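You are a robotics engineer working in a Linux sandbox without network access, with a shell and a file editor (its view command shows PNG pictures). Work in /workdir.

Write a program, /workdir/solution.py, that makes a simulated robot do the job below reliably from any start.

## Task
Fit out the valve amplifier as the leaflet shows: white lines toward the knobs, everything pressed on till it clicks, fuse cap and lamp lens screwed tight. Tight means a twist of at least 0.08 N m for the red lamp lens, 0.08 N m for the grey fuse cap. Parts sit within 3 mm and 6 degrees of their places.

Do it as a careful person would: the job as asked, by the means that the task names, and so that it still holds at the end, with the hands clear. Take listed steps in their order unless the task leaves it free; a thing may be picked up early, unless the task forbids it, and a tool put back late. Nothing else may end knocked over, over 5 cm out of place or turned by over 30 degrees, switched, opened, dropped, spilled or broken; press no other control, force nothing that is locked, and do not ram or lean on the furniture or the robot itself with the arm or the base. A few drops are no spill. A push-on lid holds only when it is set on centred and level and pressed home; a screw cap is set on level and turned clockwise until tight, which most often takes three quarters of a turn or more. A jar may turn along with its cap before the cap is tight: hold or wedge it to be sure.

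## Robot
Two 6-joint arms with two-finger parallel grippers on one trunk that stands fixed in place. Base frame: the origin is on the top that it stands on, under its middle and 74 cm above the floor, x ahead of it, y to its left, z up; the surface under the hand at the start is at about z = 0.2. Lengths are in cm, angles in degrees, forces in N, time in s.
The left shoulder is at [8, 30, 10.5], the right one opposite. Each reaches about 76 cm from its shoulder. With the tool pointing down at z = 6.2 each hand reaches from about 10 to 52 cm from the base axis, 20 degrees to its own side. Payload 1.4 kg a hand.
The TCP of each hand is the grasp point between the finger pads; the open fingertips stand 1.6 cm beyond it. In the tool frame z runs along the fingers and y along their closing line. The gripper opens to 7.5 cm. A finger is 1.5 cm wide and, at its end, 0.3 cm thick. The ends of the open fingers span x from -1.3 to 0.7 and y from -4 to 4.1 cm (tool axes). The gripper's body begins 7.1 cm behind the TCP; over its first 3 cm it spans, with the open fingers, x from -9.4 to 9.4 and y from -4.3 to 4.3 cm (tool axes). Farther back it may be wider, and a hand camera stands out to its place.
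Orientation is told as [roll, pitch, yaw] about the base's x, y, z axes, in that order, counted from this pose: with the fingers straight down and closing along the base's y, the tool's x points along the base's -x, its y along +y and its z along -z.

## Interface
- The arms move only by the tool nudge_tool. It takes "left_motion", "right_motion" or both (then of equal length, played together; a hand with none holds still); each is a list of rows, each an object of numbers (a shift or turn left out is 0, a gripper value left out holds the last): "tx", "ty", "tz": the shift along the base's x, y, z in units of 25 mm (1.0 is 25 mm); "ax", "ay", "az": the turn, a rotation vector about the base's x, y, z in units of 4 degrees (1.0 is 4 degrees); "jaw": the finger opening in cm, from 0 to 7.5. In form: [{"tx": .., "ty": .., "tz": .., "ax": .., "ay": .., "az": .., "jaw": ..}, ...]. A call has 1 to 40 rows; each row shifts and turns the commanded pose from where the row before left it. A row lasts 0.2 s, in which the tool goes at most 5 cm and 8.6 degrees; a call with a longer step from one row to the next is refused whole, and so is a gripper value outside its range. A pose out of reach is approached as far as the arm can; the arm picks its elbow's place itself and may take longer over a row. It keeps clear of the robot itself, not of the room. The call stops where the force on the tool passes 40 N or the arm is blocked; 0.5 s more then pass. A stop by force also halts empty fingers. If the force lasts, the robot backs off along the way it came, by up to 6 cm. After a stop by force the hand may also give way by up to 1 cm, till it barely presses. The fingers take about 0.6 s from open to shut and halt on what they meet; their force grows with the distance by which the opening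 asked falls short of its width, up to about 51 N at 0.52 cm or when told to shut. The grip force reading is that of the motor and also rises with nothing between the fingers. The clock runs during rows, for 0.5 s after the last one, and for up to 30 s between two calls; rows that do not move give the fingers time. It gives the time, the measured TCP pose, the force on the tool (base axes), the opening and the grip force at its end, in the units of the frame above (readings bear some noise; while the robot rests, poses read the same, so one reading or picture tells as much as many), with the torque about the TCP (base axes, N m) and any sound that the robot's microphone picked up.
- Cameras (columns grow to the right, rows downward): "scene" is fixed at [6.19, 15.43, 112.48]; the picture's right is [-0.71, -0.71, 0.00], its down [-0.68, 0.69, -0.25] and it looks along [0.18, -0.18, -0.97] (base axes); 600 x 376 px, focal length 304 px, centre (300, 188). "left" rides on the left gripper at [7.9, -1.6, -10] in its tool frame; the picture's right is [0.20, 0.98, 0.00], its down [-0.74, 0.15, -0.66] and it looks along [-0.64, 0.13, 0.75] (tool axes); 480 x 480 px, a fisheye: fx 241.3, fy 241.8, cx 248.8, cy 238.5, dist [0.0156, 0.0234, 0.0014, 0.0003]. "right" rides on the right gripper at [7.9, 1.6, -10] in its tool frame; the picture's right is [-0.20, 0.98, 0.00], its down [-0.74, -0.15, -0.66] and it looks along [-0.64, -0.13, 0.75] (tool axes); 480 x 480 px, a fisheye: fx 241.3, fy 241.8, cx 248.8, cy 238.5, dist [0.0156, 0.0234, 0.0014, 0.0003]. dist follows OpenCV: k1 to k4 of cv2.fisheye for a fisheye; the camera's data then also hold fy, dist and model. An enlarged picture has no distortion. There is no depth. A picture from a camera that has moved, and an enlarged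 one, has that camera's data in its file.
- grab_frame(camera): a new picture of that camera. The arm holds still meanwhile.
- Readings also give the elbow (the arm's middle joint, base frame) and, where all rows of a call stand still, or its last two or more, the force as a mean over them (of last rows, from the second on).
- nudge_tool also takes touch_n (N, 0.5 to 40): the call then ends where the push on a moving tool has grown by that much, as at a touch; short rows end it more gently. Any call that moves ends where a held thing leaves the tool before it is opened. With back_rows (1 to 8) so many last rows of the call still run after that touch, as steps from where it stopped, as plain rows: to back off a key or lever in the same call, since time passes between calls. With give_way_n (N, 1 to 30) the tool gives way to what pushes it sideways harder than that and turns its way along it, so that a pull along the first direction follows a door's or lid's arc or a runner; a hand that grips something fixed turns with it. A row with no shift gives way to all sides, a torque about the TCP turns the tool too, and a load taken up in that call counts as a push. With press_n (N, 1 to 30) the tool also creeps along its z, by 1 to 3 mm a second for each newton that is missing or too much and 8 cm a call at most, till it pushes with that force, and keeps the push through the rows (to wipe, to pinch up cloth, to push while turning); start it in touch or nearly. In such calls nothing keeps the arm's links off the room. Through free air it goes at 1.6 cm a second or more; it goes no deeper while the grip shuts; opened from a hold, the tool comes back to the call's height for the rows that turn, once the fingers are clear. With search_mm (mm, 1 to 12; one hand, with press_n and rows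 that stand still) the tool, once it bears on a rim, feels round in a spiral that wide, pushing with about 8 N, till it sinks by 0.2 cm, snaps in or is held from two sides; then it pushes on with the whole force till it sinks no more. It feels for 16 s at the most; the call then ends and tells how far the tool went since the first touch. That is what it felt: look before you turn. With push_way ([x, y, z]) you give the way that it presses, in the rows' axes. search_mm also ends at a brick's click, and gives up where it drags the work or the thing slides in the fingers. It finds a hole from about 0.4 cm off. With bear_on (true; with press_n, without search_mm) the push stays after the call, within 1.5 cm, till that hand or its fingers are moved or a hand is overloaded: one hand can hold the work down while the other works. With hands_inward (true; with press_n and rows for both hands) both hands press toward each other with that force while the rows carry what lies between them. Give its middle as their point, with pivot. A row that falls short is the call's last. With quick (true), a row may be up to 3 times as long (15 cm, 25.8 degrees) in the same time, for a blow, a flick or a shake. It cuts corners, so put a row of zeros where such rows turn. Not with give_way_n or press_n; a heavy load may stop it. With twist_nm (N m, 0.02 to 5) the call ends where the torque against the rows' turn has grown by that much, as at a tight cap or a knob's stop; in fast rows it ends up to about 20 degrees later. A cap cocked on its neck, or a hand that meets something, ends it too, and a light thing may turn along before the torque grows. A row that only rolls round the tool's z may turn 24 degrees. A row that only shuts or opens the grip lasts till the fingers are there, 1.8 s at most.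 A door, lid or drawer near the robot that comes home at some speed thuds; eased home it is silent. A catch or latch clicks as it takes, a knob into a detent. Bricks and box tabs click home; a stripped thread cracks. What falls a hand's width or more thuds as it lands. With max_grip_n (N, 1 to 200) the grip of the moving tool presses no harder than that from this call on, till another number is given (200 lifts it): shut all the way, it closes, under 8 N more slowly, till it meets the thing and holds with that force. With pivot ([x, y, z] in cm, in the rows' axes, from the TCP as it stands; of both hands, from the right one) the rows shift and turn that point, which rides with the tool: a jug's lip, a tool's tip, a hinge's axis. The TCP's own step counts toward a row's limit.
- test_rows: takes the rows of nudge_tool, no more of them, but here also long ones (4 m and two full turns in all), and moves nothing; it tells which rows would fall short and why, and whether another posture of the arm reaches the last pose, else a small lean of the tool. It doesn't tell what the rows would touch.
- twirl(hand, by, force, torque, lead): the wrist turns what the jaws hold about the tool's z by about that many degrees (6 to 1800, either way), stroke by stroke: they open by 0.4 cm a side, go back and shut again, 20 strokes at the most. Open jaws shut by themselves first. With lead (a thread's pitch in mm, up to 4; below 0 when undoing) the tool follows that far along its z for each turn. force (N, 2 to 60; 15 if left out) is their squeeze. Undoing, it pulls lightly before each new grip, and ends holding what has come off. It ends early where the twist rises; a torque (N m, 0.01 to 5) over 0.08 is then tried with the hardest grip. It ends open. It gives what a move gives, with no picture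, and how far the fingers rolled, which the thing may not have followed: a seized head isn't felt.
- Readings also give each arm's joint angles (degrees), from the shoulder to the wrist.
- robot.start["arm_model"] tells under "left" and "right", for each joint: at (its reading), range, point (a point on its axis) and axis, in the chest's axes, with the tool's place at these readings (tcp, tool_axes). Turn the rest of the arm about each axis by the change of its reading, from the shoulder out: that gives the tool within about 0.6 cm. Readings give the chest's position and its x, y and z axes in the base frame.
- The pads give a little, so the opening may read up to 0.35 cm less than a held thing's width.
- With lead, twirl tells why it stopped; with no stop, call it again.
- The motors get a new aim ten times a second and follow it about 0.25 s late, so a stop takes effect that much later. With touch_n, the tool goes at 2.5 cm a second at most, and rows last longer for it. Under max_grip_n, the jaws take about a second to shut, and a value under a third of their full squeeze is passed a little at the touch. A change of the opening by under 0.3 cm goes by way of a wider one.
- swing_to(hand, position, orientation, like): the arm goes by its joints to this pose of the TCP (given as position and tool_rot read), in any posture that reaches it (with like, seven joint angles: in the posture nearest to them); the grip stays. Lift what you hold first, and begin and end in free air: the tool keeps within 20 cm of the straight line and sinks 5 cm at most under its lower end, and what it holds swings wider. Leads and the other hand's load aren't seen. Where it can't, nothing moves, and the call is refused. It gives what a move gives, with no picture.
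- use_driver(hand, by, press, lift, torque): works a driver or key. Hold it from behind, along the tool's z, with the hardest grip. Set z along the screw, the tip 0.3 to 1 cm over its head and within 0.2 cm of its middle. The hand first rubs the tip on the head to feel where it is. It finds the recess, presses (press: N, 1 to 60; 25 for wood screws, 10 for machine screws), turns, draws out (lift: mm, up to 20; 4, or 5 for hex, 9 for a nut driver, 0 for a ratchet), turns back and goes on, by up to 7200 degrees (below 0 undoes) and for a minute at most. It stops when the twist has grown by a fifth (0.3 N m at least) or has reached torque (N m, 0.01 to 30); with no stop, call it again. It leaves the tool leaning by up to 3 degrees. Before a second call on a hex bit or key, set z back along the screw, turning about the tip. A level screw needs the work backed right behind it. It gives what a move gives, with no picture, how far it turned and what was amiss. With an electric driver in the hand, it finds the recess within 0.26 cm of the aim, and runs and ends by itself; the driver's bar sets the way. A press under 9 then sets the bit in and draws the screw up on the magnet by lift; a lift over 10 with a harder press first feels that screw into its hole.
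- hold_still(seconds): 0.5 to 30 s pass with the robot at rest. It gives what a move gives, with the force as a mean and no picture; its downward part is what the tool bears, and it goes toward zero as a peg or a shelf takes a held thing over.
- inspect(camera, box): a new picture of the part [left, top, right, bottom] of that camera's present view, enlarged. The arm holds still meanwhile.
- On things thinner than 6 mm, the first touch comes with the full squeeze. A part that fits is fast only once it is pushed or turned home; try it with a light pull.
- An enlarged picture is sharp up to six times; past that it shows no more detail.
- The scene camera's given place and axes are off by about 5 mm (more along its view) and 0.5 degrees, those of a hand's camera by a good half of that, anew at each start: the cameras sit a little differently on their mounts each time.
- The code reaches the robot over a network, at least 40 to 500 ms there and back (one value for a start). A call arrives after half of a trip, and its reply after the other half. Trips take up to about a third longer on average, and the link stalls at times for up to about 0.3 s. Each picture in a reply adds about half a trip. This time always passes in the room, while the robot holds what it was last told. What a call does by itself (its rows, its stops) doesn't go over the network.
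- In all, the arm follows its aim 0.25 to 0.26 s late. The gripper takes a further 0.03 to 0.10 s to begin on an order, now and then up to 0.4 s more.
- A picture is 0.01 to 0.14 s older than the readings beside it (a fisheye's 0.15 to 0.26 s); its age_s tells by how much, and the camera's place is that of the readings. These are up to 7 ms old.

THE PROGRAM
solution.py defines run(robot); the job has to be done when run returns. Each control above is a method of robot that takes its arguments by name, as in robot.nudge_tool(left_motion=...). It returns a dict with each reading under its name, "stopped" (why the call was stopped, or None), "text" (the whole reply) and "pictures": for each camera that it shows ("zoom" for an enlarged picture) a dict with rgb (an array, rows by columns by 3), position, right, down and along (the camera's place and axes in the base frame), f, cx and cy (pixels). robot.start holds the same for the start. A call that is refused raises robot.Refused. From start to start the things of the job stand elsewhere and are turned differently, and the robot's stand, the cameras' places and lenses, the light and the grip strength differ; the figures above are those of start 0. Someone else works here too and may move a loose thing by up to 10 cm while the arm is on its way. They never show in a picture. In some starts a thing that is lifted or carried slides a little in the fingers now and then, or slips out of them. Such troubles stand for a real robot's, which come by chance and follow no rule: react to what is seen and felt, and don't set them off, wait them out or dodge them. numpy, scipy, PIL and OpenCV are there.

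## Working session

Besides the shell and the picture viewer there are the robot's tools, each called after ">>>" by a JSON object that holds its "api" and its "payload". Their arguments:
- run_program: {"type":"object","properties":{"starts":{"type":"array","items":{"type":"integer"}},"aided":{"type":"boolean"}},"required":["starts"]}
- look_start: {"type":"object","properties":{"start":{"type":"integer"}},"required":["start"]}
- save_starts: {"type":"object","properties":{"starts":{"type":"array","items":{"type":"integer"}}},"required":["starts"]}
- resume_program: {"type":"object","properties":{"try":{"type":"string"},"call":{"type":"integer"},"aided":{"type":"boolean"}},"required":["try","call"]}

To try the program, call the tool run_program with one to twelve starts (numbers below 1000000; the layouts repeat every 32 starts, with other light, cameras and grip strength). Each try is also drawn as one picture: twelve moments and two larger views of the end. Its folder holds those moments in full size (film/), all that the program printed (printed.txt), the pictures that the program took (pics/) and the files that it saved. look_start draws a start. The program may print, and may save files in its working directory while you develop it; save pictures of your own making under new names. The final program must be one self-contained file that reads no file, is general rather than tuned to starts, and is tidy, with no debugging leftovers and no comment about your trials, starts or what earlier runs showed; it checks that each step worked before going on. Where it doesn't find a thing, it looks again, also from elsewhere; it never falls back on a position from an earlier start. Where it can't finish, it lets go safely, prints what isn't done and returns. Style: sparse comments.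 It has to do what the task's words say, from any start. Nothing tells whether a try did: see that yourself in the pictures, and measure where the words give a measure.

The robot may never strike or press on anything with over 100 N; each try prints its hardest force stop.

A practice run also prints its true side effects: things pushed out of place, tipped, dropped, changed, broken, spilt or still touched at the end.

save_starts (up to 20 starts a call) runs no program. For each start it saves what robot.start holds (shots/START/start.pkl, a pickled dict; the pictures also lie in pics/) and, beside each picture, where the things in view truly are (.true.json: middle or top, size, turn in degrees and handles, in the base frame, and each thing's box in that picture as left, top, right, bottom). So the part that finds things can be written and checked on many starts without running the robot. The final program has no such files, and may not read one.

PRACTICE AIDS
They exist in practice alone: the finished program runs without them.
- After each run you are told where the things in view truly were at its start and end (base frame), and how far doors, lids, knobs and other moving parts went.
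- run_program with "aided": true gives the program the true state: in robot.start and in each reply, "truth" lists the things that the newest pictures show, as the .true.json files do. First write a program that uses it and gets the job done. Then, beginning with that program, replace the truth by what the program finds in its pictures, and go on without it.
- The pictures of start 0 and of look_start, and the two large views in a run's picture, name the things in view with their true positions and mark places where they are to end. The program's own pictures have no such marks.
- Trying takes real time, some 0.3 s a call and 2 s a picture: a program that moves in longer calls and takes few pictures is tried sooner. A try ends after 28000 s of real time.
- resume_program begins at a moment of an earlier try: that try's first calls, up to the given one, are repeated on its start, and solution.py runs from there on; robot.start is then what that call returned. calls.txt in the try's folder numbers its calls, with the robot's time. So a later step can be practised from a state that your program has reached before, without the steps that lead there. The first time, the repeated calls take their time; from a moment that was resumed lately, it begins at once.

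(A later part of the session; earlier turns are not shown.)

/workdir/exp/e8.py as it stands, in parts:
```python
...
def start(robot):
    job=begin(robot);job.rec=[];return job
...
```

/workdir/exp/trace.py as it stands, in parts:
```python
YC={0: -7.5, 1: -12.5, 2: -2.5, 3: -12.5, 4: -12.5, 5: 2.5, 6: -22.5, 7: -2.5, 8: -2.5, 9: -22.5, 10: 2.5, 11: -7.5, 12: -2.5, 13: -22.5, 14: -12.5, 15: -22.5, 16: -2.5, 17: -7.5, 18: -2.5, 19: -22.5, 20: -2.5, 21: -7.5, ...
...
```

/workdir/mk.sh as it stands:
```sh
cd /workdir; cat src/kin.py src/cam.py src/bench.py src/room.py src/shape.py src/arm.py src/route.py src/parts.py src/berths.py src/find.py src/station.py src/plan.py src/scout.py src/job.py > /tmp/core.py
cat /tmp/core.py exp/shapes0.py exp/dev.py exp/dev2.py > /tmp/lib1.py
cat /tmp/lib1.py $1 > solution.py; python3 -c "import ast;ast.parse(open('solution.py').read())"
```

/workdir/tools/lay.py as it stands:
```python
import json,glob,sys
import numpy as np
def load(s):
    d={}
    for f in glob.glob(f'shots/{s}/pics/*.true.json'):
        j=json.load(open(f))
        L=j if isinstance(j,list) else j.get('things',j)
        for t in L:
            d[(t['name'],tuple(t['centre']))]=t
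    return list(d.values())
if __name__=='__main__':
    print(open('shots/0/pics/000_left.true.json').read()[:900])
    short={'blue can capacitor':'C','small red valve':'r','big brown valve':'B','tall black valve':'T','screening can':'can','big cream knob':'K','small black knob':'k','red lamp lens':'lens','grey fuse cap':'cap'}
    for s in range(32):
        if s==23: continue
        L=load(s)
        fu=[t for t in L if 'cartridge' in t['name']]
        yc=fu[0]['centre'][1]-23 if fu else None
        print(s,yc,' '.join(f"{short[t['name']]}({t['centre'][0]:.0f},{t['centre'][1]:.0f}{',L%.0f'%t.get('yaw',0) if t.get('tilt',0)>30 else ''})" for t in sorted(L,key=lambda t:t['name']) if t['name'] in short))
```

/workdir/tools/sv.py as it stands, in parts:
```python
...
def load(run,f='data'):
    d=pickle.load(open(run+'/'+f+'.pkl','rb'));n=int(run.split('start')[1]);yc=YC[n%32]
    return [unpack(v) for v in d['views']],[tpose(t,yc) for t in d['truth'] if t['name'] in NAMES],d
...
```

```bash
cd /workdir; cat src/scout.py; sed -n 1,215p src/job.py
```

```text
GONE = -0.12  # under this proof a part is taken not to be there


def settled(view, shift):
    """The view with its camera so moved that things no longer appear shifted."""
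    view = copy.copy(view)
    view.T = pose(p=-shift) @ view.T
    return view


class Scout(Planner):
    """Finds the loose parts and keeps track of them."""

    def close_up(self, part, T, arms, views, screens=()):
        """An enlarged picture of a part from a side that the views lack, or None."""
        kind, axis = part.kind, T[:3, 2]
        middle = apply(T, kind.length / 2 * UP)
        points = apply(T, np.outer((0.3, 0.6), kind.length * UP))
        sides = spin(2, np.flatnonzero(part.unseen)[::6])[:, :, 0] @ T[:3, :3].T

        def dislike(way):
            cost = 3 * np.abs(way[:, 2] - (0.6 if axis[2] > 0.9 else 0.85))
            for view in views:
                cost += 6 * np.maximum(way @ unit(view.eye - middle) - 0.75, 0)
            if len(sides) and axis[2] > 0.9:
                cost -= 5 * (unit(way * (1, 1, 0)) @ sides.T > 0.6).mean(1)
            return cost
        screens = self.things(part) + list(screens)
        arm, q = self.viewpoint(arms, points, dislike, [s for s in screens if s.distance(points).min() > 0])
        if arm is None:
            return None
        self.reach(arm, q)
        arm.wait()
        view = self.look(arm, middle, 0.55 * kind.length + 2)
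        view.screens = view.screens + screens[len(self.fixed):]
        return view

    def identify(self, views, cells, fallen):
        """Gives poses to the missing parts that the views show among the cells."""
        def missing(kind):
            return [part for part in self.parts if part.kind is kind and part.T is None]

        def free(kind, T):
            top = apply(T, kind.balls[None, -1:, :3])
            return (clearance(top, np.zeros(1), self.fixed + self.studs)[0] > -0.1
                    and not any(overlap(kind, T, part.kind, part.T) for part in self.parts if part.T is not None))
        kinds = dict.fromkeys(part.kind for part in self.parts if part.T is None)
        wanted = [(kind, lying) for kind in kinds for lying in (False, True) if fallen or kind is not FUSE and (kind.line or not lying)]
        rough = propose(wanted, views, cells) + [(FUSE, FUSE_HOLE)] * (FUSE in kinds)
        found = [(kind, *examine(kind, T, views)) for kind, T in rough if free(kind, T)]
        looks = dict.fromkeys(kinds, 4)
        for kind, score, T in sorted(found, key=lambda each: each[0].doubt - each[1]):
            if not (missing(kind) and free(kind, T) and looks[kind]):
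                continue
            part, T = missing(kind)[0], grounded(kind, T)
            if score - kind.doubt > 0.33:
                part.T = T
            elif score > 0.03 or kind is FUSE:
                part.T = self.verify(part, T)
                looks[kind] -= part.T is None

    def verify(self, part, T):
        """The pose of a part if near views show it about T, else None."""
        views, proof, seen = [], 0.0, None
        while len(views) < 2 and abs(proof) < 0.07:
            view = self.close_up(part, T, self.arms, views)
            if not view:
                break
            views.append(view)
            proof, seen, _ = scrutinise(part.kind, T, views)
        return seen if proof > 0 else None

    def search(self, place=None, fallen=True):
        """Looks for the missing parts: about a place, or all over the bench."""
        cells = work_area()
        cells = cells[apply(inv(self.arms[0].stand), cells)[:, 0] > 1]
        cells = cells[(clearance(cells[:, None], np.zeros(1), self.fixed) > -0.5) & (fallen | (cells[:, 2] < DECK))]
        if place is not None:
            cells = cells[np.argsort(np.linalg.norm((cells - place)[:, :2], axis=1))[:200]]
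        for arm in self.arms:
            self.park(arm)
        self.unknown = [BLANKET]
        try:
            self.identify(self.survey(cells, 9 if place is None else 3), cells, fallen)
        finally:
            self.unknown = []

    def study(self, part):
        """Takes fresh pictures of a part for its exact pose and its white line."""
        kind, place = part.kind, part.middle
        for arm in self.arms:
            if not (part.berth or in_sight(place[None], self.scene.eye, arm.solids()).all()):
                self.park(arm)
        views = [self.overlook(place, 0.55 * kind.length + 2)]
        views = [view for view in views if view.sees(apply(part.T, kind.balls[:, :3] + kind.radius * part.T[2, :3])).mean() > 0.7]
        enough = views and part.upright and not kind.line and kind is not FUSE
        proof = 0.0
        for look in range(3):
            view = None if enough and not look else self.close_up(part, part.T, self.arms, views)
            views += [view] if view else []
            if not views:
                return
            proof, T, shifts = scrutinise(kind, part.T if part.berth else grounded(kind, part.T), views)
            if proof > GONE:
                unseen = part.unseen.sum()
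                part.T, lined = part.find_line([settled(*each) for each in zip(views, shifts)], T)
                if lined or not part.upright or not 70 < part.unseen.sum() < unseen - 20:
                    return
            elif look:
                break
        if proof <= GONE:
            raise Gone(part)


class Hold:
    """A part in a hand, and its pose in the tool frame."""

    def __init__(self, arm, part, T):
        self.arm, self.part, self.width = arm, part, arm.gap
        self.update(T)

    def update(self, T):
        self.held = inv(self.arm.tool) @ T
        balls = self.part.kind.balls
        self.arm.load = np.c_[apply(self.held, balls[:, :3]), balls[:, 3]]

    @property
    def T(self):
        return self.arm.tool @ self.held

    def tool_for(self, T):
        return T @ inv(self.held)

    def line_up(self, T, slack):
        return self.arm.home_in(self.tool_for(T), self.held[:3, 3], slack)

    def measure(self, views):
        """Finds how the part sits in the fingers; tells whether its white line showed."""
        kind, guess = self.part.kind, self.T
        pad = pose(p=apply(inv(self.held), PAD))
        fits = []
        for shift, turn, reaches in ((0.3, 3, (0.8, 0.3, 0.1)), (0.8, 10, (2.0, 0.8, 0.3, 0.1))):
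            known = near(guess @ pad, shift, turn)
            fits.append(align(kind.shape, views, guess, lambda T: known(T @ pad), reaches, 0.1))
            if fits[-1][1] > 0.44:
                break
        T, _, shifts = max(fits, key=lambda fit: fit[1])
        T, lined = self.part.find_line([settled(*each) for each in zip(views, shifts)], T)
        self.update(T)
        return lined


class Job(Scout):
    """Fits the parts one after another."""

    hold = None

    def grip(self, arm, part, T, width):
        """Shuts the fingers on a part that is at the pose T."""
        arm.wait(4, 0, max_grip_n=200)
        if not 0.7 * width[0] - 0.1 < arm.gap < width[1] + 0.25:
            return None
        centre = apply(inv(arm.tool) @ T, apply(inv(T) @ arm.tool, PAD)[2] * UP)
        return Hold(arm, part, pose(p=-centre[1] * arm.tool[:3, 1]) @ T)

    def pick(self, part, arm, G, jaw):
        kind = part.kind
        self.reach(arm, arm.joints_for(backed(part.T @ G, kind.standoff))[0], jaw)
        arm.wait()
        view = self.look(arm, part.middle, 0.45 * kind.length + 2)
        view.doubt = 0.5
        proof, T, shifts = scrutinise(kind, part.T, [view], at_rest(kind, part.T, 0.05, 0.05, 0.5), 1.5)
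        if proof < GONE:
            raise Gone(part)
        T = pose(p=shifts[0]) @ T
        spare = jaw / 2 - kind.radius
        arm.home_in(backed(T @ G, kind.standoff), PAD, (0.4 * spare, 0.6, 3, 3), 6)
        self.way_out = arm, arm.tool
        arm.glide(T @ G, min(0.8, spare))
        arm.home_in(T @ G, PAD, (0.12, 0.15, 2, 2.5), 8)
        self.hold = self.grip(arm, part, T, (2 * min(kind.radius, 1.4), 2 * kind.radius))
        if not self.hold:
            arm.wait(3, jaw)
            raise Gone(part)
        snapped = part.berth and part.berth.hold == "click"
        part.T, part.berth, self.way_out = None, None, None
        self.lift(3.0, (10, 14, 18) if snapped else (0, 4))

    def lift(self, height, pulls=(0, 4, 8)):
        arm = self.hold.arm
        goal = raised(arm.tool, height)
        for pull in pulls:
            q = arm.line(arm.tool, goal, 0.6)
            if not arm.follow(arm.lead(q) + arm.yielding(PAD, pull * UP)):
                arm.anchor()
            if arm.tool[2, 3] > goal[2, 3] - min(1.2, height / 2) or arm.gap < self.hold.width / 2:
                return
        raise Snag("the %s does not come up" % self.hold.part.kind.name)

    def let_go(self, jaw, berth=None, seat=None):
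        hold, arm = self.hold, self.hold.arm
        arm.relax()
        hold.part.T, hold.part.berth = seat if berth else hold.T, berth
        arm.wait(3, jaw)
        arm.load, self.hold = NO_LOAD, None
        self.way_out = arm, backed(arm.tool, hold.part.kind.standoff - 0.5)
        self.withdraw()

    def withdraw(self):
        """Takes the open fingers off a part, if they are about one."""
        if self.way_out:
            (arm, T), self.way_out = self.way_out, None
            if arm.adrift:
                arm.anchor()
            arm.glide(T, 0.8)

    def review(self):
        """Looks at the held part with the hand's own camera; tells whether it points as was thought."""
        hold, before, length = self.hold, self.hold.held, self.hold.part.kind.length
        hold.arm.wait()
        hold.measure([self.look(hold.arm, apply(hold.T, length / 2 * UP), 0.45 * length + 2)])
        return before[:3, 2] @ hold.held[:3, 2] > 0.998

    def put_down(self, rests):
        hold, arm, kind = self.hold, self.hold.arm, self.hold.part.kind
        for _ in range(2):
            cost, T = self.plan_rest(arm, hold.part, inv(hold.held), rests)
            if cost == np.inf:
                raise Snag("no place to put the %s down" % kind.name)
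            self.reach(arm, arm.joints_for(raised(T, 3.0))[0])
            if self.review():
                break
        arm.home_in(raised(T, 3.0), PAD, (0.6, 1.0, 1.2, 4), 8)
        arm.glide(raised(T, -0.5), 0.35)
        self.let_go(2 * kind.radius + 1.6)

    def aimed_views(self, berth, views):
        """Adds to the views of the held part one of the other hand, and sets each right by the berth's mark."""
        hold, arm = self.hold, self.hold.arm
        kind, other, T = hold.part.kind, self.other(arm), hold.T
        stem = berth.place + np.arange(8)[:, None] * UP
        screens = [s for s in self.things() if s.distance(stem).min() > 0.2]
        tip = berth.T[:3, 3] + berth.entry * UP
        if not views:
            views.append(self.look(arm, apply(T, (0.35 * min(kind.length, 8) - 0.5) * UP), 0.3 * min(kind.length, 8) + 2.2))
        sides = spin(2, np.flatnonzero(hold.part.unseen)[::6])[:, :, 0] @ T[:3, :3].T

        def dislike(way):
            level = unit(way * (1, 1, 0))
            cost = 3 * np.abs(way[:, 2] - 0.5) + 5 * (level @ unit((views[-1].eye - tip) * (1, 1, 0))) ** 2
            if len(sides):
                cost -= 5 * len(views) * (level @ sides.T > 0.6).mean(1)
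            elif kind.line and unit((views[0].eye - tip) * (1, 1, 0)) @ T[:3, 0] < 0.55:
                cost += 3 * (level @ T[:3, 0] < 0.55)
            return cost
        watcher, q = self.viewpoint([other], np.array([tip, tip + min(kind.length, 3) * UP]), dislike, screens)
        if watcher:
            self.go(other, q)
            other.wait()
            views.append(self.look(other, apply(T, 0.3 * kind.length * UP), 0.35 * kind.length + 2.5))
        for view in views:
            if view.doubt > 0.25:
                own = view.screens[len(self.fixed):] + screens
                view.screens, view.doubt, mark = own + hold.part.solids(T), 0.001, pose(p=berth.place)
                aside, reach = (0.15, 0.6) if berth.kind else (0.4, 1.0)
                seen, share, _ = align(berth.mark, [view], mark, near(mark, (aside, aside, 0.15), 0.01), (reach, 0.3, 0.1), 0.1)
                view.screens, view.doubt = own, 0.2
                if share > 0.4:
                    view.T, view.doubt = pose(p=berth.place - seen[:3, 3]) @ view.T, 0.02
        return views

    def plan_seat(self):
        """Where to set the held part, its own berth or a hole of the rack, and the pose; None if it is held too awkwardly."""
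        hold, best = self.hold, (np.inf, None, None)
        detour = np.abs(wrap(TURNS - math.degrees(math.atan2(-hold.T[1, 0], -hold.T[0, 0])))) / 300
        for berth, onward in hold.part.seats.items():
            onward = onward + detour + 0.5 * (np.linalg.norm((hold.T - berth.T)[:2, 3]) > 2)
            if onward.min() < best[0]:
                seats = turned(berth.T, TURNS)
                cost = self.place_costs(hold.arm, hold.part, berth, hold.tool_for(seats)) + onward
                if cost.min() < best[0]:
                    best = cost.min(), berth, seats[cost.argmin()]
        return best[1:]

    def offer(self):
        """Brings the held part just over its seat, by sight; gives what plan_seat gives."""
        hold, arm, part = self.hold, self.hold.arm, self.hold.part
        berth, seat = self.plan_seat()
        for _ in range(7):
            if not berth:
                return None, None
            miss = difference(hold.T, raised(seat, berth.entry + 0.7))
            if np.linalg.norm(miss[:3]) > 2 or np.linalg.norm(miss[3:]) > 12:
                if self.room(arm, arm.q[None])[0] < 1:
                    self.lift(1.0)
                self.reach(arm, arm.joints_for(hold.tool_for(raised(seat, berth.entry + 1.5)))[0])
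            hold.line_up(raised(seat, berth.entry + 0.7), (0.2, 0.2, 2, 2))
            views, before, guessed = [], hold.T, part.unseen.any()
            lined = hold.measure(self.aimed_views(berth, views))
            if berth.kind and not lined or sum(view.doubt < 0.1 for view in views) < (1 if berth.kind else 2):
                hold.measure(self.aimed_views(berth, views))
            change = difference(before, hold.T)
            steady = np.linalg.norm(change[:3]) < 0.5 and np.linalg.norm(change[3:5]) < 6
            if steady and berth.kind and abs(change[5]) < 6 and not part.unseen.any():
                return berth, seat
            if steady and not berth.kind and guessed == part.unseen.any():
                return berth, pose(frame(UP, spin(2, change[5]) @ seat[:3, 0]), seat[:3, 3])
            berth, seat = self.plan_seat()
        raise Snag("the %s does not come into line" % part.kind.name)

    def press(self, berth, seat):
        """Sets the held part in and presses it home; tells whether it went."""
        hold, arm = self.hold, self.hold.arm
        foot, clicks = hold.held[:3, 3], arm.clicks

        def height():
            return hold.T[2, 3] - seat[2, 3]
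        for rim in berth.rims:
            slack = (0.1, 0.25, 1.5, 5) if rim > 4 else (0.05, 0.2, 1.5, 1.3 if berth.mark is SOCKET else 5)
            hold.line_up(raised(seat, rim + 0.45), slack)
            arm.dip(foot, height() - rim + (1.0 if rim > 4 else 0.55))
        if berth.entry > 4:
            arm.glide(hold.tool_for(raised(seat, 1.0)), 0.5)
        for force in (2, 3, 4, 6, 8, 10, 12, 14) if berth.hold == "click" else (2, 3, 4, 4):
            if arm.clicks > clicks:
                break
            if not arm.push(hold.tool_for(raised(seat, max(height() - 0.3, -0.5))), foot, -force * UP):
```

```bash
cd /workdir; sed -n 216,430p src/job.py; cat exp/trace.py
```

```text
                raise Snag("the %s arm was stopped" % arm.hand)
            if force >= 6 and height() > berth.entry - 0.45:
                break
        return arm.clicks > clicks if berth.hold == "click" else height() < 0.3

    def insert(self):
        """Sets the held part in its berth or in the rack, or else puts it down to be grasped anew."""
        hold, arm, part = self.hold, self.hold.arm, self.hold.part
        for _ in range(4):
            berth, seat = self.offer()
            if not berth:
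                return self.put_down(self.rests(part, ALL_PLACES))
            if self.press(berth, seat):
                break
            arm.relax()
            self.lift(seat[2, 3] + berth.entry + 1.2 - hold.T[2, 3])
        else:
            raise Snag("the %s does not go on" % part.kind.name)
        part.fitted = bool(berth.kind) and berth.hold != "screw"
        self.let_go(2 * part.kind.radius + 1.3, berth, seat)
        part.fitted = part.fitted and self.check(arm, part)

    def check(self, arm, part):
        """Whether the pictures agree that the white line of a part that has clicked home faces the knobs."""
        kind = part.kind
        if not kind.line:
            return True
        arm.wait()
        views = [self.look(each, part.middle, 0.45 * kind.length + 1.5) for each in self.arms
                 if each is arm or each.faces(each.tool[None], part.middle[None]).all()]
        T, _, shifts = align(kind.shape, views, part.T, near(part.T, (0.02, 0.02, 0.1), 0.3), (0.8, 0.3, 0.1), 0.1)
        turn, _ = white_line(kind, [settled(*each) for each in zip(views, shifts)], T)
        if turn is None or not 4.5 < abs(turn) < 20:
            return True
        part.T = part.T @ pose(spin(2, turn))
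        return False

    def screw(self, part):
        """Turns a cap on, stroke by stroke, till it stops the wrist at once twice running."""
        arm, poses = self.plan_strokes(part, part.berth)
        jaw, turn, stops = 2 * part.kind.radius + 1.6, 0, 0
        self.park(self.other(arm))
        self.reach(arm, arm.joints_for(raised(poses[0], 2.0))[0], jaw)
        for _ in range(30):
            T = raised(poses, -0.3 * min(turn / 720, 1))
            q = arm.joints_for(T)[0]
            self.way_out = arm, raised(T[0], 3.0)
            arm.glide(T[0], 0.4)
            arm.home_in(T[0], PAD, (0.12, 0.15, 2, 3), 8)
            arm.wait(4, 0, max_grip_n=200)
            if abs(arm.gap - 2 * part.kind.radius) > 0.35:
                arm.wait(3, jaw)
                raise Snag("the fingers missed the " + part.kind.name) if turn else Gone(part)
            ran = arm.sweep(q, 2.0, twist_nm=0.18 if stops else 0.12)
            at = int(np.abs(q - arm.q).sum(1).argmin())
            turn, stops = turn + 5 * at, 0 if ran else stops + 1 if at <= 3 else 1
            self.way_out = arm, raised(T[at], 3.0)
            arm.wait(2, jaw)
            if stops >= 3 and turn > 360 or stops >= 5:
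                part.fitted = True
                return self.withdraw()
            if arm.adrift:
                arm.anchor()
            arm.sweep(np.r_[[arm.q], arm.joints_for(raised(T[at::-1], 0.7))[0]], 0.0)
        raise Snag("the %s does not get tight" % part.kind.name)

    def choose(self, berth):
        """The part to be fitted on a berth next."""
        spare = [part for part in self.parts if part.kind is berth.kind and not part.fitted]
        for _ in range(3):
            if all(part.T is None for part in spare):
                self.search()
        spare = [part for part in spare if part.berth] or [part for part in spare if part.T is not None]
        if not spare:
            raise Stuck("no %s is to be seen" % berth.kind.name)
        for part in spare:
            self.aim_for(part, berth)
        return min(spare, key=lambda each: self.plan(each)[0][0]) if len(spare) > 1 else spare[0]

    def fetch(self, part):
        """Takes a part in hand, or first brings it to a better place."""
        if not part.berth or part.unseen.any():
            self.study(part)
        (cost, *grasp), rests = self.plan(part)
        if cost == np.inf:
            raise Stuck("neither hand can get at the " + part.kind.name)
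        self.pick(part, *grasp)
        if rests:
            self.put_down(rests)

    def rake(self, part):
        """Pushes a part along the gap behind the chassis, which is too narrow for the fingers, and out of it."""
        self.set_aside()
        poker, end = self.plan_rake(part)
        self.fetch(poker)
        if not self.hold:
            return
        hold, arm = self.hold, self.hold.arm
        trail = rake_trail(arm, poker.kind, part.middle, end)
        for _ in range(2):
            G = turned(np.eye(4), TURNS) @ inv(hold.held)
            cost = self.trail_costs(poker, part.middle, end, arm, G)
            if cost.min() == np.inf:
                return
            G = G[cost.argmin()]
            self.park(self.other(arm))
            self.reach(arm, arm.joints_for(trail[0] @ G)[0])
            if self.review():
                break
        try:
            for T in trail[:-1]:
                arm.glide(T @ G, 0.4)
                if arm.home_in(T @ G, hold.held[:3, 3], (0.3, 0.2, 3, 5), 3) > 8:
                    break
        finally:
            arm.glide(pose(p=(hold.T - trail[-1])[:3, 3] * (0, 1, 0)) @ trail[-1] @ G, 0.6)
        part.T = pose(p=hold.T[:3, 3])
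        self.aim_for(poker, next(berth for berth in LEAFLET if berth.kind is poker.kind))
        self.set_aside()
        raise Gone(part)

    def recover(self, snag):
        """Gets back to a known state after a step that went wrong."""
        lost, fallen = snag.part if isinstance(snag, Gone) else None, False
        if self.hold:
            hold, arm = self.hold, self.hold.arm
            arm.wait(3)
            if arm.gap < hold.width / 2:
                lost, fallen, hold.part.T = hold.part, True, hold.T
                arm.load, self.hold = NO_LOAD, None
        if lost:
            place, fallen = lost.middle, fallen or bool(lost.berth)
            lost.forget()
        self.withdraw()
        if lost:
            self.search(place, fallen)

    def persist(self, step, done):
        """Repeats a step, recovering from what goes wrong, till it has done its work."""
        snag = None
        for _ in range(14):
            try:
                if snag:
                    self.recover(snag)
                if done():
                    return
                snag = None
                step()
            except Snag as trouble:
                snag = trouble
        if not done():
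            raise Stuck(snag or "too many tries")

    def fit(self, berth):
        part = self.hold.part if self.hold else self.choose(berth)
        if not self.hold and not (part.berth is berth and berth.hold == "screw"):
            self.fetch(part)
        if self.hold:
            self.insert()
        if part.berth is berth and berth.hold == "screw":
            self.screw(part)

    def trapped(self):
        return [part for part in self.parts if part.T is not None and part.kind.length < 4
                and abs(part.middle[0] - GAP) < 2.5 and abs(part.middle[1]) < 20.5]

    def done(self, berth):
        return any(part.fitted and part.berth is berth for part in self.parts)

    def prepare(self):
        self.stand_clear()
        swings = [0, 135, 45]
        while not self.find_chassis():
            if not swings:
                raise Snag("the chassis is not to be seen")
            for arm in self.arms:
                arm.travel([arm.q, RAISED + (swings[0] * SIDE[arm.hand], 0, 0, 0, 0, 0)])
            swings.pop(0)
        for arm in self.arms[::-1]:
            self.calibrate(arm)
            self.park(arm)
        for place in (None, np.array([GAP, 0, 0]), None):
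            if any(part.T is None for part in self.parts):
                self.search(place, fallen=False)
        self.persist(lambda: self.rake(self.trapped()[0]), lambda: not self.trapped())

    def finish(self):
        """Puts down what is still in hand and takes both arms away."""
        for step in [self.withdraw, self.set_aside] + [lambda arm=arm: self.park(arm) for arm in self.arms * 2]:
            try:
                step()
            except (Snag, self.robot.Refused) as snag:
                print("While clearing away: %s" % snag)

    def set_aside(self):
        if self.hold:
            self.hold.part.seats = {hole: cost for hole, cost in self.hold.part.seats.items() if hole in RACK}
            self.insert()


def run(robot):
    job = Job(robot)
    try:
        job.prepare()
        for berth in LEAFLET:
            job.persist(lambda: job.fit(berth), lambda: job.done(berth))
    except (Snag, Stuck, robot.Refused) as snag:
        print("Stopped: %s" % snag)
    job.finish()
    for berth in LEAFLET:
        if not job.done(berth):
            print("Not done: %s on %s" % (berth.kind.name, berth.name))

YC={0: -7.5, 1: -12.5, 2: -2.5, 3: -12.5, 4: -12.5, 5: 2.5, 6: -22.5, 7: -2.5, 8: -2.5, 9: -22.5, 10: 2.5, 11: -7.5, 12: -2.5, 13: -22.5, 14: -12.5, 15: -22.5, 16: -2.5, 17: -7.5, 18: -2.5, 19: -22.5, 20: -2.5, 21: -7.5, 22: -32.5, 23:0, 24: 2.5, 25: -2.5, 26: -12.5, 27: -22.5, 28: -7.5, 29: -2.5, 30: -12.5, 31: -12.5}
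SN=dict(zip([k.name for k in (CAPACITOR,SMALL,TALL,BIG,CAN,CAP,LENS,BIG_KNOB,KNOB,FUSE)],'C r T B can cap lens K k f'.split()))
def F(v,d=2): return '['+' '.join(('%.*f'%(d,x)).replace('0.','.',int(abs(x)<.995)) for x in np.ravel(v))+']'
def D6(d): return F(d[:3])+F(d[3:],1)
def terr(k,T):
    c=apply(T,(0,0,k.length/2));L=[t for t in DEV.get('last') or [] if t['name'] in NAMES and NAMES[t['name']].name==k.name]
    if not L: return ''
    o=np.array([35,YC[DEV['start']%32],0]);t=min(L,key=lambda t:np.linalg.norm(t['centre']-o-c))
    s=' ERR'+F(c-(t['centre']-o),1)+' tilt%d/%d'%(round(math.degrees(math.acos(min(1,T[2,2])))),t.get('tilt') or 0)
    if k.line and T[2,2]>.9: s+=' yaw%.0f'%wrap(math.degrees(math.atan2(T[1,0],T[0,0]))-t['yaw']+90)
    return s
def where(k,T): return SN[k.name]+('?' if T is None else F(apply(T,(0,0,k.length/2)),1)+('' if T[2,2]>.9 else 'L%d'%math.degrees(math.atan2(T[1,2],T[0,2]))))
def gtxt(G): return 'turn%.0f tilt%.0f h%.1f'%(wrap(math.degrees(math.atan2(-G[0,1],G[1,1]))-180),math.degrees(math.atan2(-G[2,0],-G[2,2])),apply(G,PAD)[2])
def keep(tag,views,*a):
    if DEV.get('keep',True):
        with open('views.pkl','ab') as f: pickle.dump((DEV['n'],tag,[pack(v) for v in views],a,DEV.get('last')),f)
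def hook(owner,name,before=None,after=None):
    f=owner[name] if isinstance(owner,dict) else getattr(owner,name)
    def g(*a,**kw):
        c=before(*a,**kw) if before else None
        r=f(*a,**kw)
        if after: after(r,c,*a,**kw)
        return r
    owner.__setitem__(name,g) if isinstance(owner,dict) else setattr(owner,name,g)
KINDS=(CAPACITOR,SMALL,TALL,BIG,CAN,CAP,LENS,BIG_KNOB,KNOB,FUSE)
def _align(r,c,shape,views,T,known,reaches,spacing=.2):
    who=sys._getframe(2).f_code.co_name
    if who=='examine': return
    if who=='scrutinise': DEV['share']=r[1];return
    k=next((k for k in KINDS if k.shape is shape),None)
    if who in('aimed_views','register'): log('    reg',F(r[0][:3,3]-T[:3,3]),'%.2f'%r[1],'way',F(unit(views[0].eye-T[:3,3]),1));keep('reg',views,T,r);return
    log('   ',who,len(views),D6(difference(T,r[0])),'%.2f'%r[1],'sh',*[F(s) for s in r[2]],terr(k,r[0]));keep(who,views,k.name,T,r)
def _like(r,c,k,T,views,shifts):
    who=sys._getframe(2).f_code.co_name
    DEV['like']=r
def _scr(r,c,k,T,views,*a):
    who=sys._getframe(2).f_code.co_name
    log('   ',who,len(views),where(k,T) if who=='verify' else D6(difference(T,r[1])),'proof %.2f (%d/%d)'%(r[0],100*DEV['share'],100*DEV['like']),'sh',*[F(s) for s in r[2]],terr(k,r[1]));keep(who,views,k.name,T,r)
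def _exam(r,c,k,T,views):
    DEV.setdefault('scores',{})[r[1].tobytes()]=r[0]
def _ident0(self,views,cells,fallen):
    keep('identify',views,cells,fallen,self.arms[0].stand,list(DEV['truth'].values()),[(p.kind.name,p.T) for p in self.parts]);return [p for p in self.parts if p.T is None]
def _ident(r,c,self,*a):
    last=DEV.get('last');DEV['last']=list(DEV['truth'].values());o=[]
    for p in c:
        e='' if p.T is None else terr(p.kind,p.T)
        o.append(where(p.kind,p.T)+('' if p.T is None else '%.2f'%DEV['scores'].get(p.T.tobytes(),0))+(e if e and max(abs(float(x)) for x in e[5:e.index(']')].split())>.6 else ''))
    DEV['last']=last;log('  FOUND',*o)
def _insert(r,c,self):
    berth=c.berth
    if not berth: return
    if not berth.kind: return log('  RACKED',where(c.kind,c.T))
    if not c.kind.line and DEV.get('last'): self.overlook(c.middle,5)
    log('  IN',SN[c.kind.name],c.fitted)
    for t in DEV.get('last') or []:
        if t['name'] in NAMES and NAMES[t['name']].name==berth.kind.name:
            d=np.array(t['centre'])-[35,YC[DEV['start']%32],0]-apply(berth.T,(0,0,berth.kind.length/2))
            if np.linalg.norm(d)<2.5: log('  SEATED',SN[berth.kind.name],F(d,1),'yaw',wrap(t['yaw']+90) if berth.kind.line else '','tilt',t.get('tilt'),'fitted',c.fitted)
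def trace():
    G=globals()
    hook(G,'align',after=_align);hook(G,'likeness',after=_like);hook(G,'examine',after=_exam);hook(G,'scrutinise',after=_scr)
    hook(Scout,'identify',_ident0,_ident)
    hook(Station,'survey',lambda s,*a:DEV['truth'].clear(),lambda r,c,s,cells,v:log('  survey',len(cells),len(r)))
    hook(Station,'calibrate',None,lambda r,c,s,arm:log('cal',arm.hand,len(arm.sights)))
    hook(Scout,'study',lambda s,p:log(' study',where(p.kind,p.T)))
    hook(Part,'find_line',None,lambda r,c,p,v,T:p.kind.line and log('    line',r[1],'%.1f'%wrap(rotvec((inv(T)@r[0])[:3,:3])[2]),'unseen',p.unseen.sum(),terr(p.kind,r[0]).split(' ')[-1]))
    hook(Planner,"plan",None,lambda r,c,s,p:DEV.__setitem__('plan','%.1f%s'%(r[0][0],' RELAY' if r[1] else '')))
    hook(Job,'pick',lambda s,p,arm,G,jaw:log(' pick',where(p.kind,p.T),arm.hand,gtxt(G),'jaw+%.1f'%(jaw-2*p.kind.radius),'cost',DEV['plan']))
    hook(Job,'grip',None,lambda r,c,s,arm,*a:log('  grip',arm.gap,bool(r)))
    hook(Job,'put_down',lambda s,r:s.hold.part,lambda r,c,*a:log(' put down',where(c.kind,c.T)))
    hook(Job,'plan_seat',None,lambda r,c,s:log('  seat',r[0] and (r[0].name+F(r[0].place[:2],0)+'%.0f'%difference(r[0].T,r[1])[5]),gtxt(inv(s.hold.held))))
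    hook(Job,'press',lambda s,*a:DEV.__setitem__('press',[]),lambda r,c,*a:log('  press',r,*DEV['press']))
    def _push(r,c,arm,T,point,force=None):
        fr=sys._getframe(2).f_locals
        if 'height' in fr: DEV['press'].append('%s:%.2f'%('dip' if force is None else '%d'%-force[2],fr['height']()))
    hook(Arm,'push',None,_push);hook(Arm,'dip',None,_push)
    hook(Arm,'home_in',lambda *a:DEV['n'],lambda r,c,arm,T,pt,*a:r>1.9 and log('    home %d %.1f'%(DEV['n']-c,r),D6(difference(T@pose(p=pt),arm.tool@pose(p=pt))),F(arm.q,0)))
    hook(Arm,'sweep',None,lambda r,c,arm,q,f,**kw:kw and log('    stroke',r,5*int(np.abs(q-arm.q).sum(1).argmin()),'of',5*len(q)-5,kw['twist_nm'],arm.gap,'Mz',arm.reply[arm.hand+'_moment'][2]))
    hook(Job,'insert',lambda s:s.hold.part,_insert)
    def _rec(s,e):
        log(' SNAG',e,'@',*['%s:%d'%(f.name,f.lineno) for f in traceback.extract_tb(e.__traceback__) if f.name!='g'])
        DEV['snags']=DEV.get('snags',0)+1
        if DEV['snags']>MAXSNAG or os.path.exists('/tmp/stop'): raise Stuck('dev cap')
    hook(Job,'recover',_rec)
    hook(Job,'rake',lambda s,p:log(' RAKE',where(p.kind,p.T)))
    hook(Arm,'home_in',None,lambda r,c,arm,T,pt,*a:sys._getframe(2).f_code.co_name=='rake' and log('    trail',F(apply(T,pt),1),D6(difference(T@pose(p=pt),arm.tool@pose(p=pt))),arm.gap))
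class Spy2(Spy):
    def __getattr__(self,k):
        f=Spy.__getattr__(self,k)
        def g(**kw):
            r=f(**kw)
            for t in (r.get('truth') or []) if r['pictures'] else []: DEV['truth'][(t['name'],)+tuple(np.round(np.array(t['centre'])))]=t
            return r
        return g
def snapshot(job,k):
    A=[{a:b for a,b in arm.__dict__.items() if a not in('robot','reply')} for arm in job.arms]
    P=[(p.T,p.fitted,p.berth and LEAFLET.index(p.berth),p.unseen) for p in job.parts]
    pickle.dump((k,DEV['n'],A,P,pack(job.scene)),open('state%02d.pkl'%k,'wb'))
def restore(job,path):
    k,DEV['n'],A,P,sc=pickle.load(open(path,'rb'));job.scene=unpack(sc);job.unknown=[]
    for arm,d in zip(job.arms,A): arm.__dict__.update(d)
    for p,(T,f,b,u) in zip(job.parts,P): p.T,p.fitted,p.berth,p.unseen=T,f,None if b is None else LEAFLET[b],u
    job.body=body_solids(job.arms[0].stand);job.fixed=chassis_solids()+bench_solids()+job.body;return k
def run(robot):
    DEV['start']=int(os.getcwd().split('start')[-1].split('_')[0]);trace();spy=Spy2(robot)
    if RESUME: spy.start=dict(robot.start,pictures=pickle.load(open('/workdir/shots/0/start.pkl','rb'))['pictures'])
    job=Job(spy);first=0;skip=set()
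    for a in job.arms: a.lens=unpack(pack(a.lens))
    try:
        if RESUME: first=restore(job,RESUME)
        else: job.prepare()
        for k,berth in enumerate(LEAFLET):
            if k<first or k not in STEPS or k in skip: continue
            log('STEP',k,SN[berth.kind.name],'cpu%.0f real%.0f'%(time.process_time(),time.time()-DEV['t0']))
            lens=[a.lens for a in job.arms]
            for a in job.arms: del a.lens
            if not job.hold: snapshot(job,k)
            for a,l in zip(job.arms,lens): a.lens=l
            DEV['snags']=0
            try: job.persist(lambda: job.fit(berth), lambda: job.done(berth))
            except (Snag,Stuck) as e:
                log('FAILED',k,e);job.withdraw();job.set_aside()
                if berth.kind is SMALL: skip.add(k+2)
            if os.path.exists('/tmp/stop') or time.time()-DEV['t0']>MAXREAL: break
    except Exception: log('CRASH',repr(sys.exc_info()[1]),*['%s:%d'%(f.name,f.lineno) for f in traceback.extract_tb(sys.exc_info()[2]) if f.name!='g'])
    job.finish();log('END',[SN[b.kind.name] for b in LEAFLET if not any(p.fitted and p.berth is b for p in job.parts)],'cpu%.0f real%.0f'%(time.process_time(),time.time()-DEV['t0']))
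RESUME=None;STEPS=range(15);MAXSNAG=4;MAXREAL=4200
```

```bash
cd /workdir; ls tools exp; cat exp/dev.py exp/dev2.py | head -80; cat tools/sv.py tools/lg.sh tools/ev.sh tools/sub.py; ls runs | tail -30; df -h /workdir | tail -1
```

```text
exp:
base.py
dev.py
dev2.py
e1.py
e2.py
e3.py
e4.py
e5.py
e6.py
e7.py
e8.py
r10.py
r11.py
r12.py
r13.py
r14.py
r15.py
r6.py
r7.py
r8.py
r9.py
shapes0.py
trace.py

tools:
all.sh
bundle.py
bundle0.py
bundle2.py
bundle3.py
cl.py
col.py
det.py
det2.py
ev.sh
fitarm.py
fitarm2.py
fitarm3.py
fitarm4.py
fitclose.py
fix.py
fix2.py
hard.py
lay.py
lg.sh
maps.py
mem.sh
mont.py
names.py
pl.py
pl2.py
pnp0.py
rk.py
rt.py
self.py
self2.py
sub.py
sv.py
yc.py


import time, pickle, builtins, os, sys, traceback
np.set_printoptions(precision=2,suppress=True,linewidth=220)
def log(*a):
    with open('log.txt','a') as f: builtins.print('[%d %.0fs p%d]'%(DEV['n'],DEV['clock'],DEV['pics']),*a,file=f)
DEV={'n':0,'clock':0,'pics':0,'truth':{},'t0':time.time()}
class Spy:
    def __init__(self,robot):
        self.r=robot;self.start=robot.start;self.Refused=robot.Refused
        DEV['last']=robot.start.get('truth')
    def __getattr__(self,k):
        def f(**kw):
            DEV['n']+=1
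            try: r=getattr(self.r,k)(**kw)
            except self.Refused as e: log('REFUSED',k,e);raise
            DEV['clock']=r.get('clock',DEV['clock']);DEV['pics']+=len(r['pictures'])
            if r['pictures']: DEV['last']=r.get('truth')
            else:
                x=[l for l in r['text'].split('\n') if not l.startswith(('clock','left_','right_','chest')) and 'joints allow' not in l and 'stops so far' not in l]
                if x or r['stopped']: log('  TEXT',k,r['stopped'],x)
            return r
        return f

NAMES={'blue can capacitor':CAPACITOR,'small red valve':SMALL,'big brown valve':BIG,'tall black valve':TALL,'screening can':CAN,'big cream knob':BIG_KNOB,'small black knob':KNOB,'red lamp lens':LENS,'grey fuse cap':CAP,'white cartridge fuse':FUSE}
def pack(v):
    d=dict(v.__dict__);d['screens']=[(x.T,x.half) for x in v.screens];d['rgb']=cv2.imencode('.png',v.rgb)[1].tobytes();return d
def unpack(d):
    v=View.__new__(View);v.__dict__.update(d);v.screens=[Solid(*x) for x in d.get('screens',[])]
    if isinstance(v.rgb,bytes): v.rgb=cv2.imdecode(np.frombuffer(v.rgb,np.uint8),1)
    return v
import sys,glob;sys.path[:0]=['/tmp','tools']
from lib1 import *
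from mont import mont
from yc import YC
def tpose(t,yc):
    k=NAMES[t['name']];tilt=t.get('tilt') or 0
    R=spin(2,t['yaw']-90) if tilt<30 else spin(2,t['yaw']-90)@spin(1,tilt)
    return k,pose(R,np.array(t['centre'])-[35,yc,0]-R[:,2]*k.length/2),tilt
def load(run,f='data'):
    d=pickle.load(open(run+'/'+f+'.pkl','rb'));n=int(run.split('start')[1]);yc=YC[n%32]
    return [unpack(v) for v in d['views']],[tpose(t,yc) for t in d['truth'] if t['name'] in NAMES],d
def load_old(run):
    d=pickle.load(open(run+'/data2.pkl','rb'));yc=d['yc'];V=[]
    for s in d['survey']:
        v=unpack(s[1]);v.screens=chassis_solids()+bench_solids()+body_solids(pose(p=(-35,-yc,0)));v.doubt=.3 if s[0]=='scene' else .12
        for h in SIDE:
            J=chain(h,s[2][h])[1]-[35,yc,0];v.screens+=[rod(a,b,5) for a,b in zip(J[:2],J[1:])]
        V.append(v)
    return V,[tpose(t,yc) for t in d['truth'] if t['name'] in NAMES],d
def all_sets():
    for r in sorted(glob.glob('runs/015_*/data2.pkl')): yield (r[5:-10],)+load_old(r[:-10])
    for r in ['runs/019_start%d'%n for n in (32,33,34,35)]: yield (r[5:],)+load(r)
    for r in sorted(glob.glob('runs/*/survey.pkl')): yield (r[5:-11],)+load(r[:-11],'survey')
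KINDS=(CAPACITOR,SMALL,TALL,BIG,CAN,CAP,LENS,BIG_KNOB,KNOB,FUSE);KN={k.name:k for k in KINDS};SN=dict(zip(KINDS,'C r T B can cap lens K k f'.split()))
def records(run,tags=None):
    with open(run+'/views.pkl','rb') as f:
        while True:
            try: r=pickle.load(f)
            except (EOFError,pickle.UnpicklingError): return
            if tags is None or r[1] in tags: yield r
def ycof(run): return YC[int(run.split('start')[1].split('_')[0])%32]
def mid(k,T): return apply(T,(0,0,k.length/2))
def tdist(k,T,truth,yc):
    L=[mid(k,T)-(np.array(t['centre'])-[35,yc,0]) for t in truth or [] if NAMES.get(t['name']) is k]
    return min(L,key=np.linalg.norm) if L else np.ones(3)*99
sed -n "/${2:-.}/,/${3:-XXXX}/p" runs/$1/log.txt | sed -E 's/^\[([0-9]+) [0-9]+s p[0-9]+\]/\1/; s/ +/ /g; s/np.float64//g; s/([[ ])-?\.00?\b/\10/g; s/the commanded pose.*//' | cut -c1-${4:-260}
for r in "$@"; do echo "== $r"; grep -E "FOUND|SNAG|SEATED|FAILED|CRASH|END|TEXT|press False|put down|REFUSED" runs/$r/log.txt | grep -v "heard: snap'\]\|torque grew" | sed -E 's/^\[([0-9]+) [0-9]+s p[0-9]+\]/\1/; s/ +/ /g; s/-?\.00?\b/.0/g; s/(; )?the commanded pose.*//; s/TEXT nudge_tool//; s/out of reach, approached as far as the arm can//; s/\(the readings are from after the stop\)//' | grep -vE "SEATED \w+ \[\.0 \.0 (\.0|-\.3)\] yaw -?[012]?(\.0)? ?tilt 0 fitted True" | awk '/FOUND/{s=$1" FOUND";for(i=3;i<=NF;i++){if($i~/\?/)s=s" "$i; if($i~/^ERR/)s=s" "$(i-3)" "$(i-2)" "$(i-1)" "$i" "$(i+1)" "$(i+2)};print s;next}{print}' | cut -c1-${W:-150} | head -${N:-40}; done
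def sub(p,*pairs):
    p='/workdir/'+(p if '/' in p else 'src/'+p+'.py');s=open(p).read()
    for a,b in zip(pairs[::2],pairs[1::2]):
        assert s.count(a)==1,(p,a,s.count(a));s=s.replace(a,b)
    open(p,'w').write(s)
def between(p,a,b,new):
    p='/workdir/'+(p if '/' in p else 'src/'+p+'.py');s=open(p).read();i=s.index(a);j=s.index(b,i);open(p,'w').write(s[:i]+new+s[j:])
019_start34
019_start35
020_start24
020_start7
022_start24
022_start7
023_start3
023_start8
024_start0
024_start13
024_start21
024_start26
024_start7
024_start9
025_start3
025_start8
026_start11
027_start2
028_start38
028_start64
028_start66
028_start67
028_start68
028_start69
028_start73
028_start75
028_start77
028_start81
028_start82
028_start85
/dev/vda        252G  6.0G   76G   8% /
```

```bash
cd /workdir; cat tools/pl.py tools/pl2.py tools/all.sh tools/self2.py tools/mont.py; ls shots | tr '\n' ' '
```

```text
import sys;sys.path[:0]=['tools']
from sv import *
import lay
SN=dict(zip((CAPACITOR,SMALL,TALL,BIG,CAN,CAP,LENS,BIG_KNOB,KNOB,FUSE),'C r T B can cap lens K k f'.split()))
class R: pass
def make(n,cls,flip=False):
    r=R();r.start=pickle.load(open('shots/%d/start.pkl'%n,'rb'));st=cls(r);stand=pose(p=(-35,-YC[n],0));st.body=body_solids(stand);st.fixed=chassis_solids()+bench_solids()+st.body;st.unknown=[]
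    for a in st.arms: a.stand=stand;a.set_error(np.zeros(18));a.q=a.links=a.aim=a.parked
    st.parts=[]
    for t in lay.load(n):
        if t['name'] in NAMES and 'cartr' not in t['name']:
            if flip and (t.get('tilt') or 0)>75: t['yaw']+=180
            k,T,_=tpose(t,YC[n]);p=Part(k);p.T=T;st.parts.append(p)
    p=Part(FUSE);p.T=pose(p=(-9.6,23,.2));st.parts.append(p);return st
if __name__=='__main__':
  for n in [int(a) for a in sys.argv[1:]] or YC:
    st=make(n,Planner);o=[];t=time.process_time()
    for b in LEAFLET:
        L=[(st.plan_grasp(p,b),p) for p in st.parts if p.kind is b.kind and not p.fitted]
        if not L: p=Part(b.kind);st.parts.append(p)
        else:
            (c,arm,G,jaw),p=min(L,key=lambda x:x[0][0])
            if c>9 or (c>4.5 and p.upright): o.append('%s%s(%.0f,%.0f)%.1f'%(SN[b.kind],'' if p.upright else 'L%d'%math.degrees(math.atan2(p.T[1,2],p.T[0,2])),*p.middle[:2],c))
        p.T=b.T;p.fitted=True
        if b.hold=='screw':
            try: a,T=st.plan_strokes(p,b);o.append('[%s%d t%d]'%(a.hand[0],5*len(T)-5,round(math.degrees(math.acos(-T[0,2,2])))))
            except Snag: o.append('[NO]')
    print(n,YC[n],'%.0fs'%(time.process_time()-t),*o,flush=True)
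import sys;sys.path[:0]=['tools']
from pl import *
for n in [int(a) for a in sys.argv[1:]] or YC:
    st=make(n,Job);o=[];t=time.process_time()
    for p in st.parts:
        if p.upright: p.unseen[:]=False
    for b in LEAFLET:
        L=[(st.aim_for(p,b),st.plan(p),p)[1:] for p in st.parts if p.kind is b.kind and not p.fitted]
        if not L: p=Part(b.kind);st.parts.append(p)
        else:
            ((c,arm,G,jaw),r),p=min(L,key=lambda x:x[0][0][0])
            if c>(20 if b.kind.line else 8): o.append('%s%s(%.0f,%.0f)%.0f%s'%(SN[b.kind],'' if p.upright else 'L%d'%math.degrees(math.atan2(p.T[1,2],p.T[0,2])),*p.middle[:2],c,'R' if r else ''))
        p.T=b.T;p.fitted=True
    print(n,'%.0fs'%(time.process_time()-t),*o,flush=True)
(OMP_NUM_THREADS=1 python3 $1 $(seq 0 15) > /tmp/a.txt 2>&1 &  OMP_NUM_THREADS=1 python3 $1 $(seq 16 22) $(seq 24 31) > /tmp/b.txt 2>&1; wait); cat /tmp/a.txt /tmp/b.txt
import sys;sys.path[:0]=['tools']
from sv import *
import re,collections
D=[x for f in sorted(glob.glob('runs/025*/data.pkl')) for x in pickle.load(open(f,'rb'))]
C=collections.Counter();S=[]
for h,Q,t,gap,oq in D:
    m=re.search(r'\(row (\d+): ([^;]*); short by ([\d.]+)',t);C[m and m.group(2)]+=1
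    i=int(m.group(1)) if m else 41
    if i<11: C['early']+=1;continue
    q=(Q[i-1]+Q[i])/2 if m else Q[40];T,J=chain(h,q);hb=hand_balls(h,gap);c,r=link_balls(J)
    S.append((np.r_[apply(T,hb[:,:3]),c],np.r_[hb[:,3],r],bool(m),h,q,m and m.group(2),T))
P=np.array([s[0] for s in S]);RR=np.array([s[1] for s in S]);HIT=np.array([s[2] for s in S])
def grp(j): return ('tip' if j%22<12 else 'rail') if j<44 else 'palm' if j<60 else 'cam' if j<64 else 'link'
def report(body,names):
    d=np.array([s.distance(P.reshape(-1,3)).reshape(RR.shape)-RR for s in body]).transpose(1,0,2);R=collections.defaultdict(list);G=collections.defaultdict(list)
    for e,s in zip(d,S):
        i,j=np.unravel_index(e.argmin(),e.shape);n=names[i]
        if n[-1] in 'LR': n=n[:-1]+('own' if n[-1]==s[3][0].upper() else 'oth')
        (R if s[2] else G)[n,grp(j)].append(e.min())
    for k in sorted(R): print(*k,len(R[k]),np.percentile(R[k],(0,25,50,75,100)).round(1),'ok',len(G[k]),np.round(min(G[k]+[9]),1))
if __name__=='__main__':
    print(C);report(bench_solids(np.eye(4))[-8:],'plateL baseL shL plateR baseR shR foot mast'.split())
import sys
from PIL import Image, ImageDraw
def mont(files,out,cols=3,scale=1.0,label=True):
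    ims=[Image.open(f).convert('RGB') if isinstance(f,str) else Image.fromarray(f) for f in files]
    if scale!=1: ims=[i.resize((int(i.width*scale),int(i.height*scale)),Image.LANCZOS) for i in ims]
    w=max(i.width for i in ims);h=max(i.height for i in ims)
    rows=(len(ims)+cols-1)//cols
    W=Image.new('RGB',(w*min(cols,len(ims)),h*rows))
    for k,i in enumerate(ims):
        if label and isinstance(files[k],str): ImageDraw.Draw(i).text((2,2),'/'.join(files[k].split('/')[-3:]).replace('pics/',''),fill=(255,255,0))
        W.paste(i,((k%cols)*w,(k//cols)*h))
    W.save(out)
if __name__=='__main__':
    mont(sys.argv[4:],sys.argv[1],int(sys.argv[2]),float(sys.argv[3]))
0 1 10 100 101 103 104 105 106 107 108 109 11 110 111 112 113 114 115 116 117 118 12 120 13 14 15 16 17 18 19 2 20 21 22 24 25 26 27 28 29 3 30 31 4 5 6 7 8 9 
```

```bash
cd /workdir; sh mk.sh exp/trace.py; cat > tools/park.py <<'E'
import sys;sys.path[:0]=['tools']
from pl import *
E=[]
for f in sorted(glob.glob('shots/*/start.pkl')):
    n=int(f.split('/')[1]);s=pickle.load(open(f,'rb'));E.append((n,np.array(s['pictures']['scene']['position']),s['pictures']['scene']['f']))
import json
for f in sorted(glob.glob('runs/028*/pics/000_scene.json')):
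    d=json.load(open(f));E.append((int(f.split('start')[1].split('/')[0]),np.array(d['position']),d['f']))
pickle.dump(E,open('/tmp/eyes.pkl','wb'))
for n,e,f in sorted(E,key=lambda x:x[1][1]): print(n,e.round(0).astype(int).tolist(),round(f),YC[n%32],end=' | ')
E
python3 tools/park.py; ls runs/028_start64 runs/028_start64/pics | head -30
```

```text
100 [-19, -81, 121] 516 -12.5 | 114 [-27, -74, 111] 516 -2.5 | 18 [-11, -71, 122] 516 -2.5 | 103 [-16, -63, 84] 476 -2.5 | 82 [-5, -62, 84] 446 -2.5 | 31 [-9, -53, 143] 516 -12.5 | 75 [-9, -50, 146] 516 -7.5 | 28 [-5, -49, 142] 516 -7.5 | 9 [4, -41, 112] 446 -22.5 | 19 [9, -39, 114] 458 -22.5 | 4 [10, -37, 110] 328 -12.5 | 113 [-5, -35, 141] 516 -7.5 | 68 [4, -33, 110] 312 -12.5 | 17 [-9, -31, 141] 516 -7.5 | 116 [9, -30, 106] 485 -2.5 | 73 [5, -30, 114] 396 -22.5 | 38 [-2, -29, 113] 516 -22.5 | 26 [-4, -23, 148] 516 -12.5 | 14 [0, -22, 111] 413 -12.5 | 13 [10, -21, 114] 516 -22.5 | 110 [-8, -20, 145] 516 -12.5 | 118 [-15, -19, 113] 411 -32.5 | 24 [5, -16, 115] 414 2.5 | 22 [-17, -16, 148] 516 -32.5 | 104 [0, -12, 108] 475 -2.5 | 106 [2, -11, 111] 502 2.5 | 108 [7, -11, 109] 412 -2.5 | 15 [8, -11, 114] 492 -22.5 | 10 [0, -11, 111] 505 2.5 | 112 [-4, -9, 115] 454 -2.5 | 2 [12, -9, 110] 387 -2.5 | 8 [-5, -8, 107] 487 -2.5 | 115 [-7, -7, 113] 370 -22.5 | 109 [5, -6, 112] 448 -22.5 | 12 [10, -6, 110] 450 -2.5 | 120 [2, -6, 116] 463 2.5 | 85 [11, -3, 111] 426 -7.5 | 20 [-3, -3, 106] 441 -2.5 | 66 [9, -2, 110] 416 -2.5 | 3 [4, -2, 109] 427 -12.5 | 29 [6, -2, 115] 366 -2.5 | 77 [6, -1, 111] 426 -22.5 | 105 [-6, 1, 109] 399 -22.5 | 30 [-7, 1, 145] 516 -12.5 | 69 [-14, 4, 112] 473 2.5 | 5 [-2, 5, 116] 451 2.5 | 27 [3, 6, 112] 443 -22.5 | 67 [4, 8, 107] 377 -12.5 | 16 [-2, 12, 115] 380 -2.5 | 11 [-2, 15, 118] 360 -7.5 | 0 [6, 15, 112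] 304 -7.5 | 21 [12, 16, 109] 396 -7.5 | 117 [6, 17, 107] 397 -7.5 | 25 [0, 22, 108] 405 -2.5 | 107 [3, 25, 116] 367 -7.5 | 101 [2, 27, 115] 458 2.5 | 1 [-12, 31, 92] 338 -12.5 | 111 [3, 35, 97] 439 -22.5 | 6 [-10, 39, 90] 438 -22.5 | 64 [-52, 78, 89] 516 -7.5 | 81 [-27, 92, 85] 516 -7.5 | 7 [-7, 98, 99] 516 -2.5 | runs/028_start64:
calls.txt
film
film.png
log.txt
pics
printed.txt
solution.py

runs/028_start64/pics:
000_left.json
000_left.png
000_right.json
000_right.png
000_scene.json
000_scene.png
007_scene.json
007_scene.png
008_zoom.json
008_zoom.png
009_zoom.json
009_zoom.png
010_zoom.json
010_zoom.png
011_zoom.json
011_zoom.png
012_zoom.json
012_zoom.png
013_zoom.json
013_zoom.png
```

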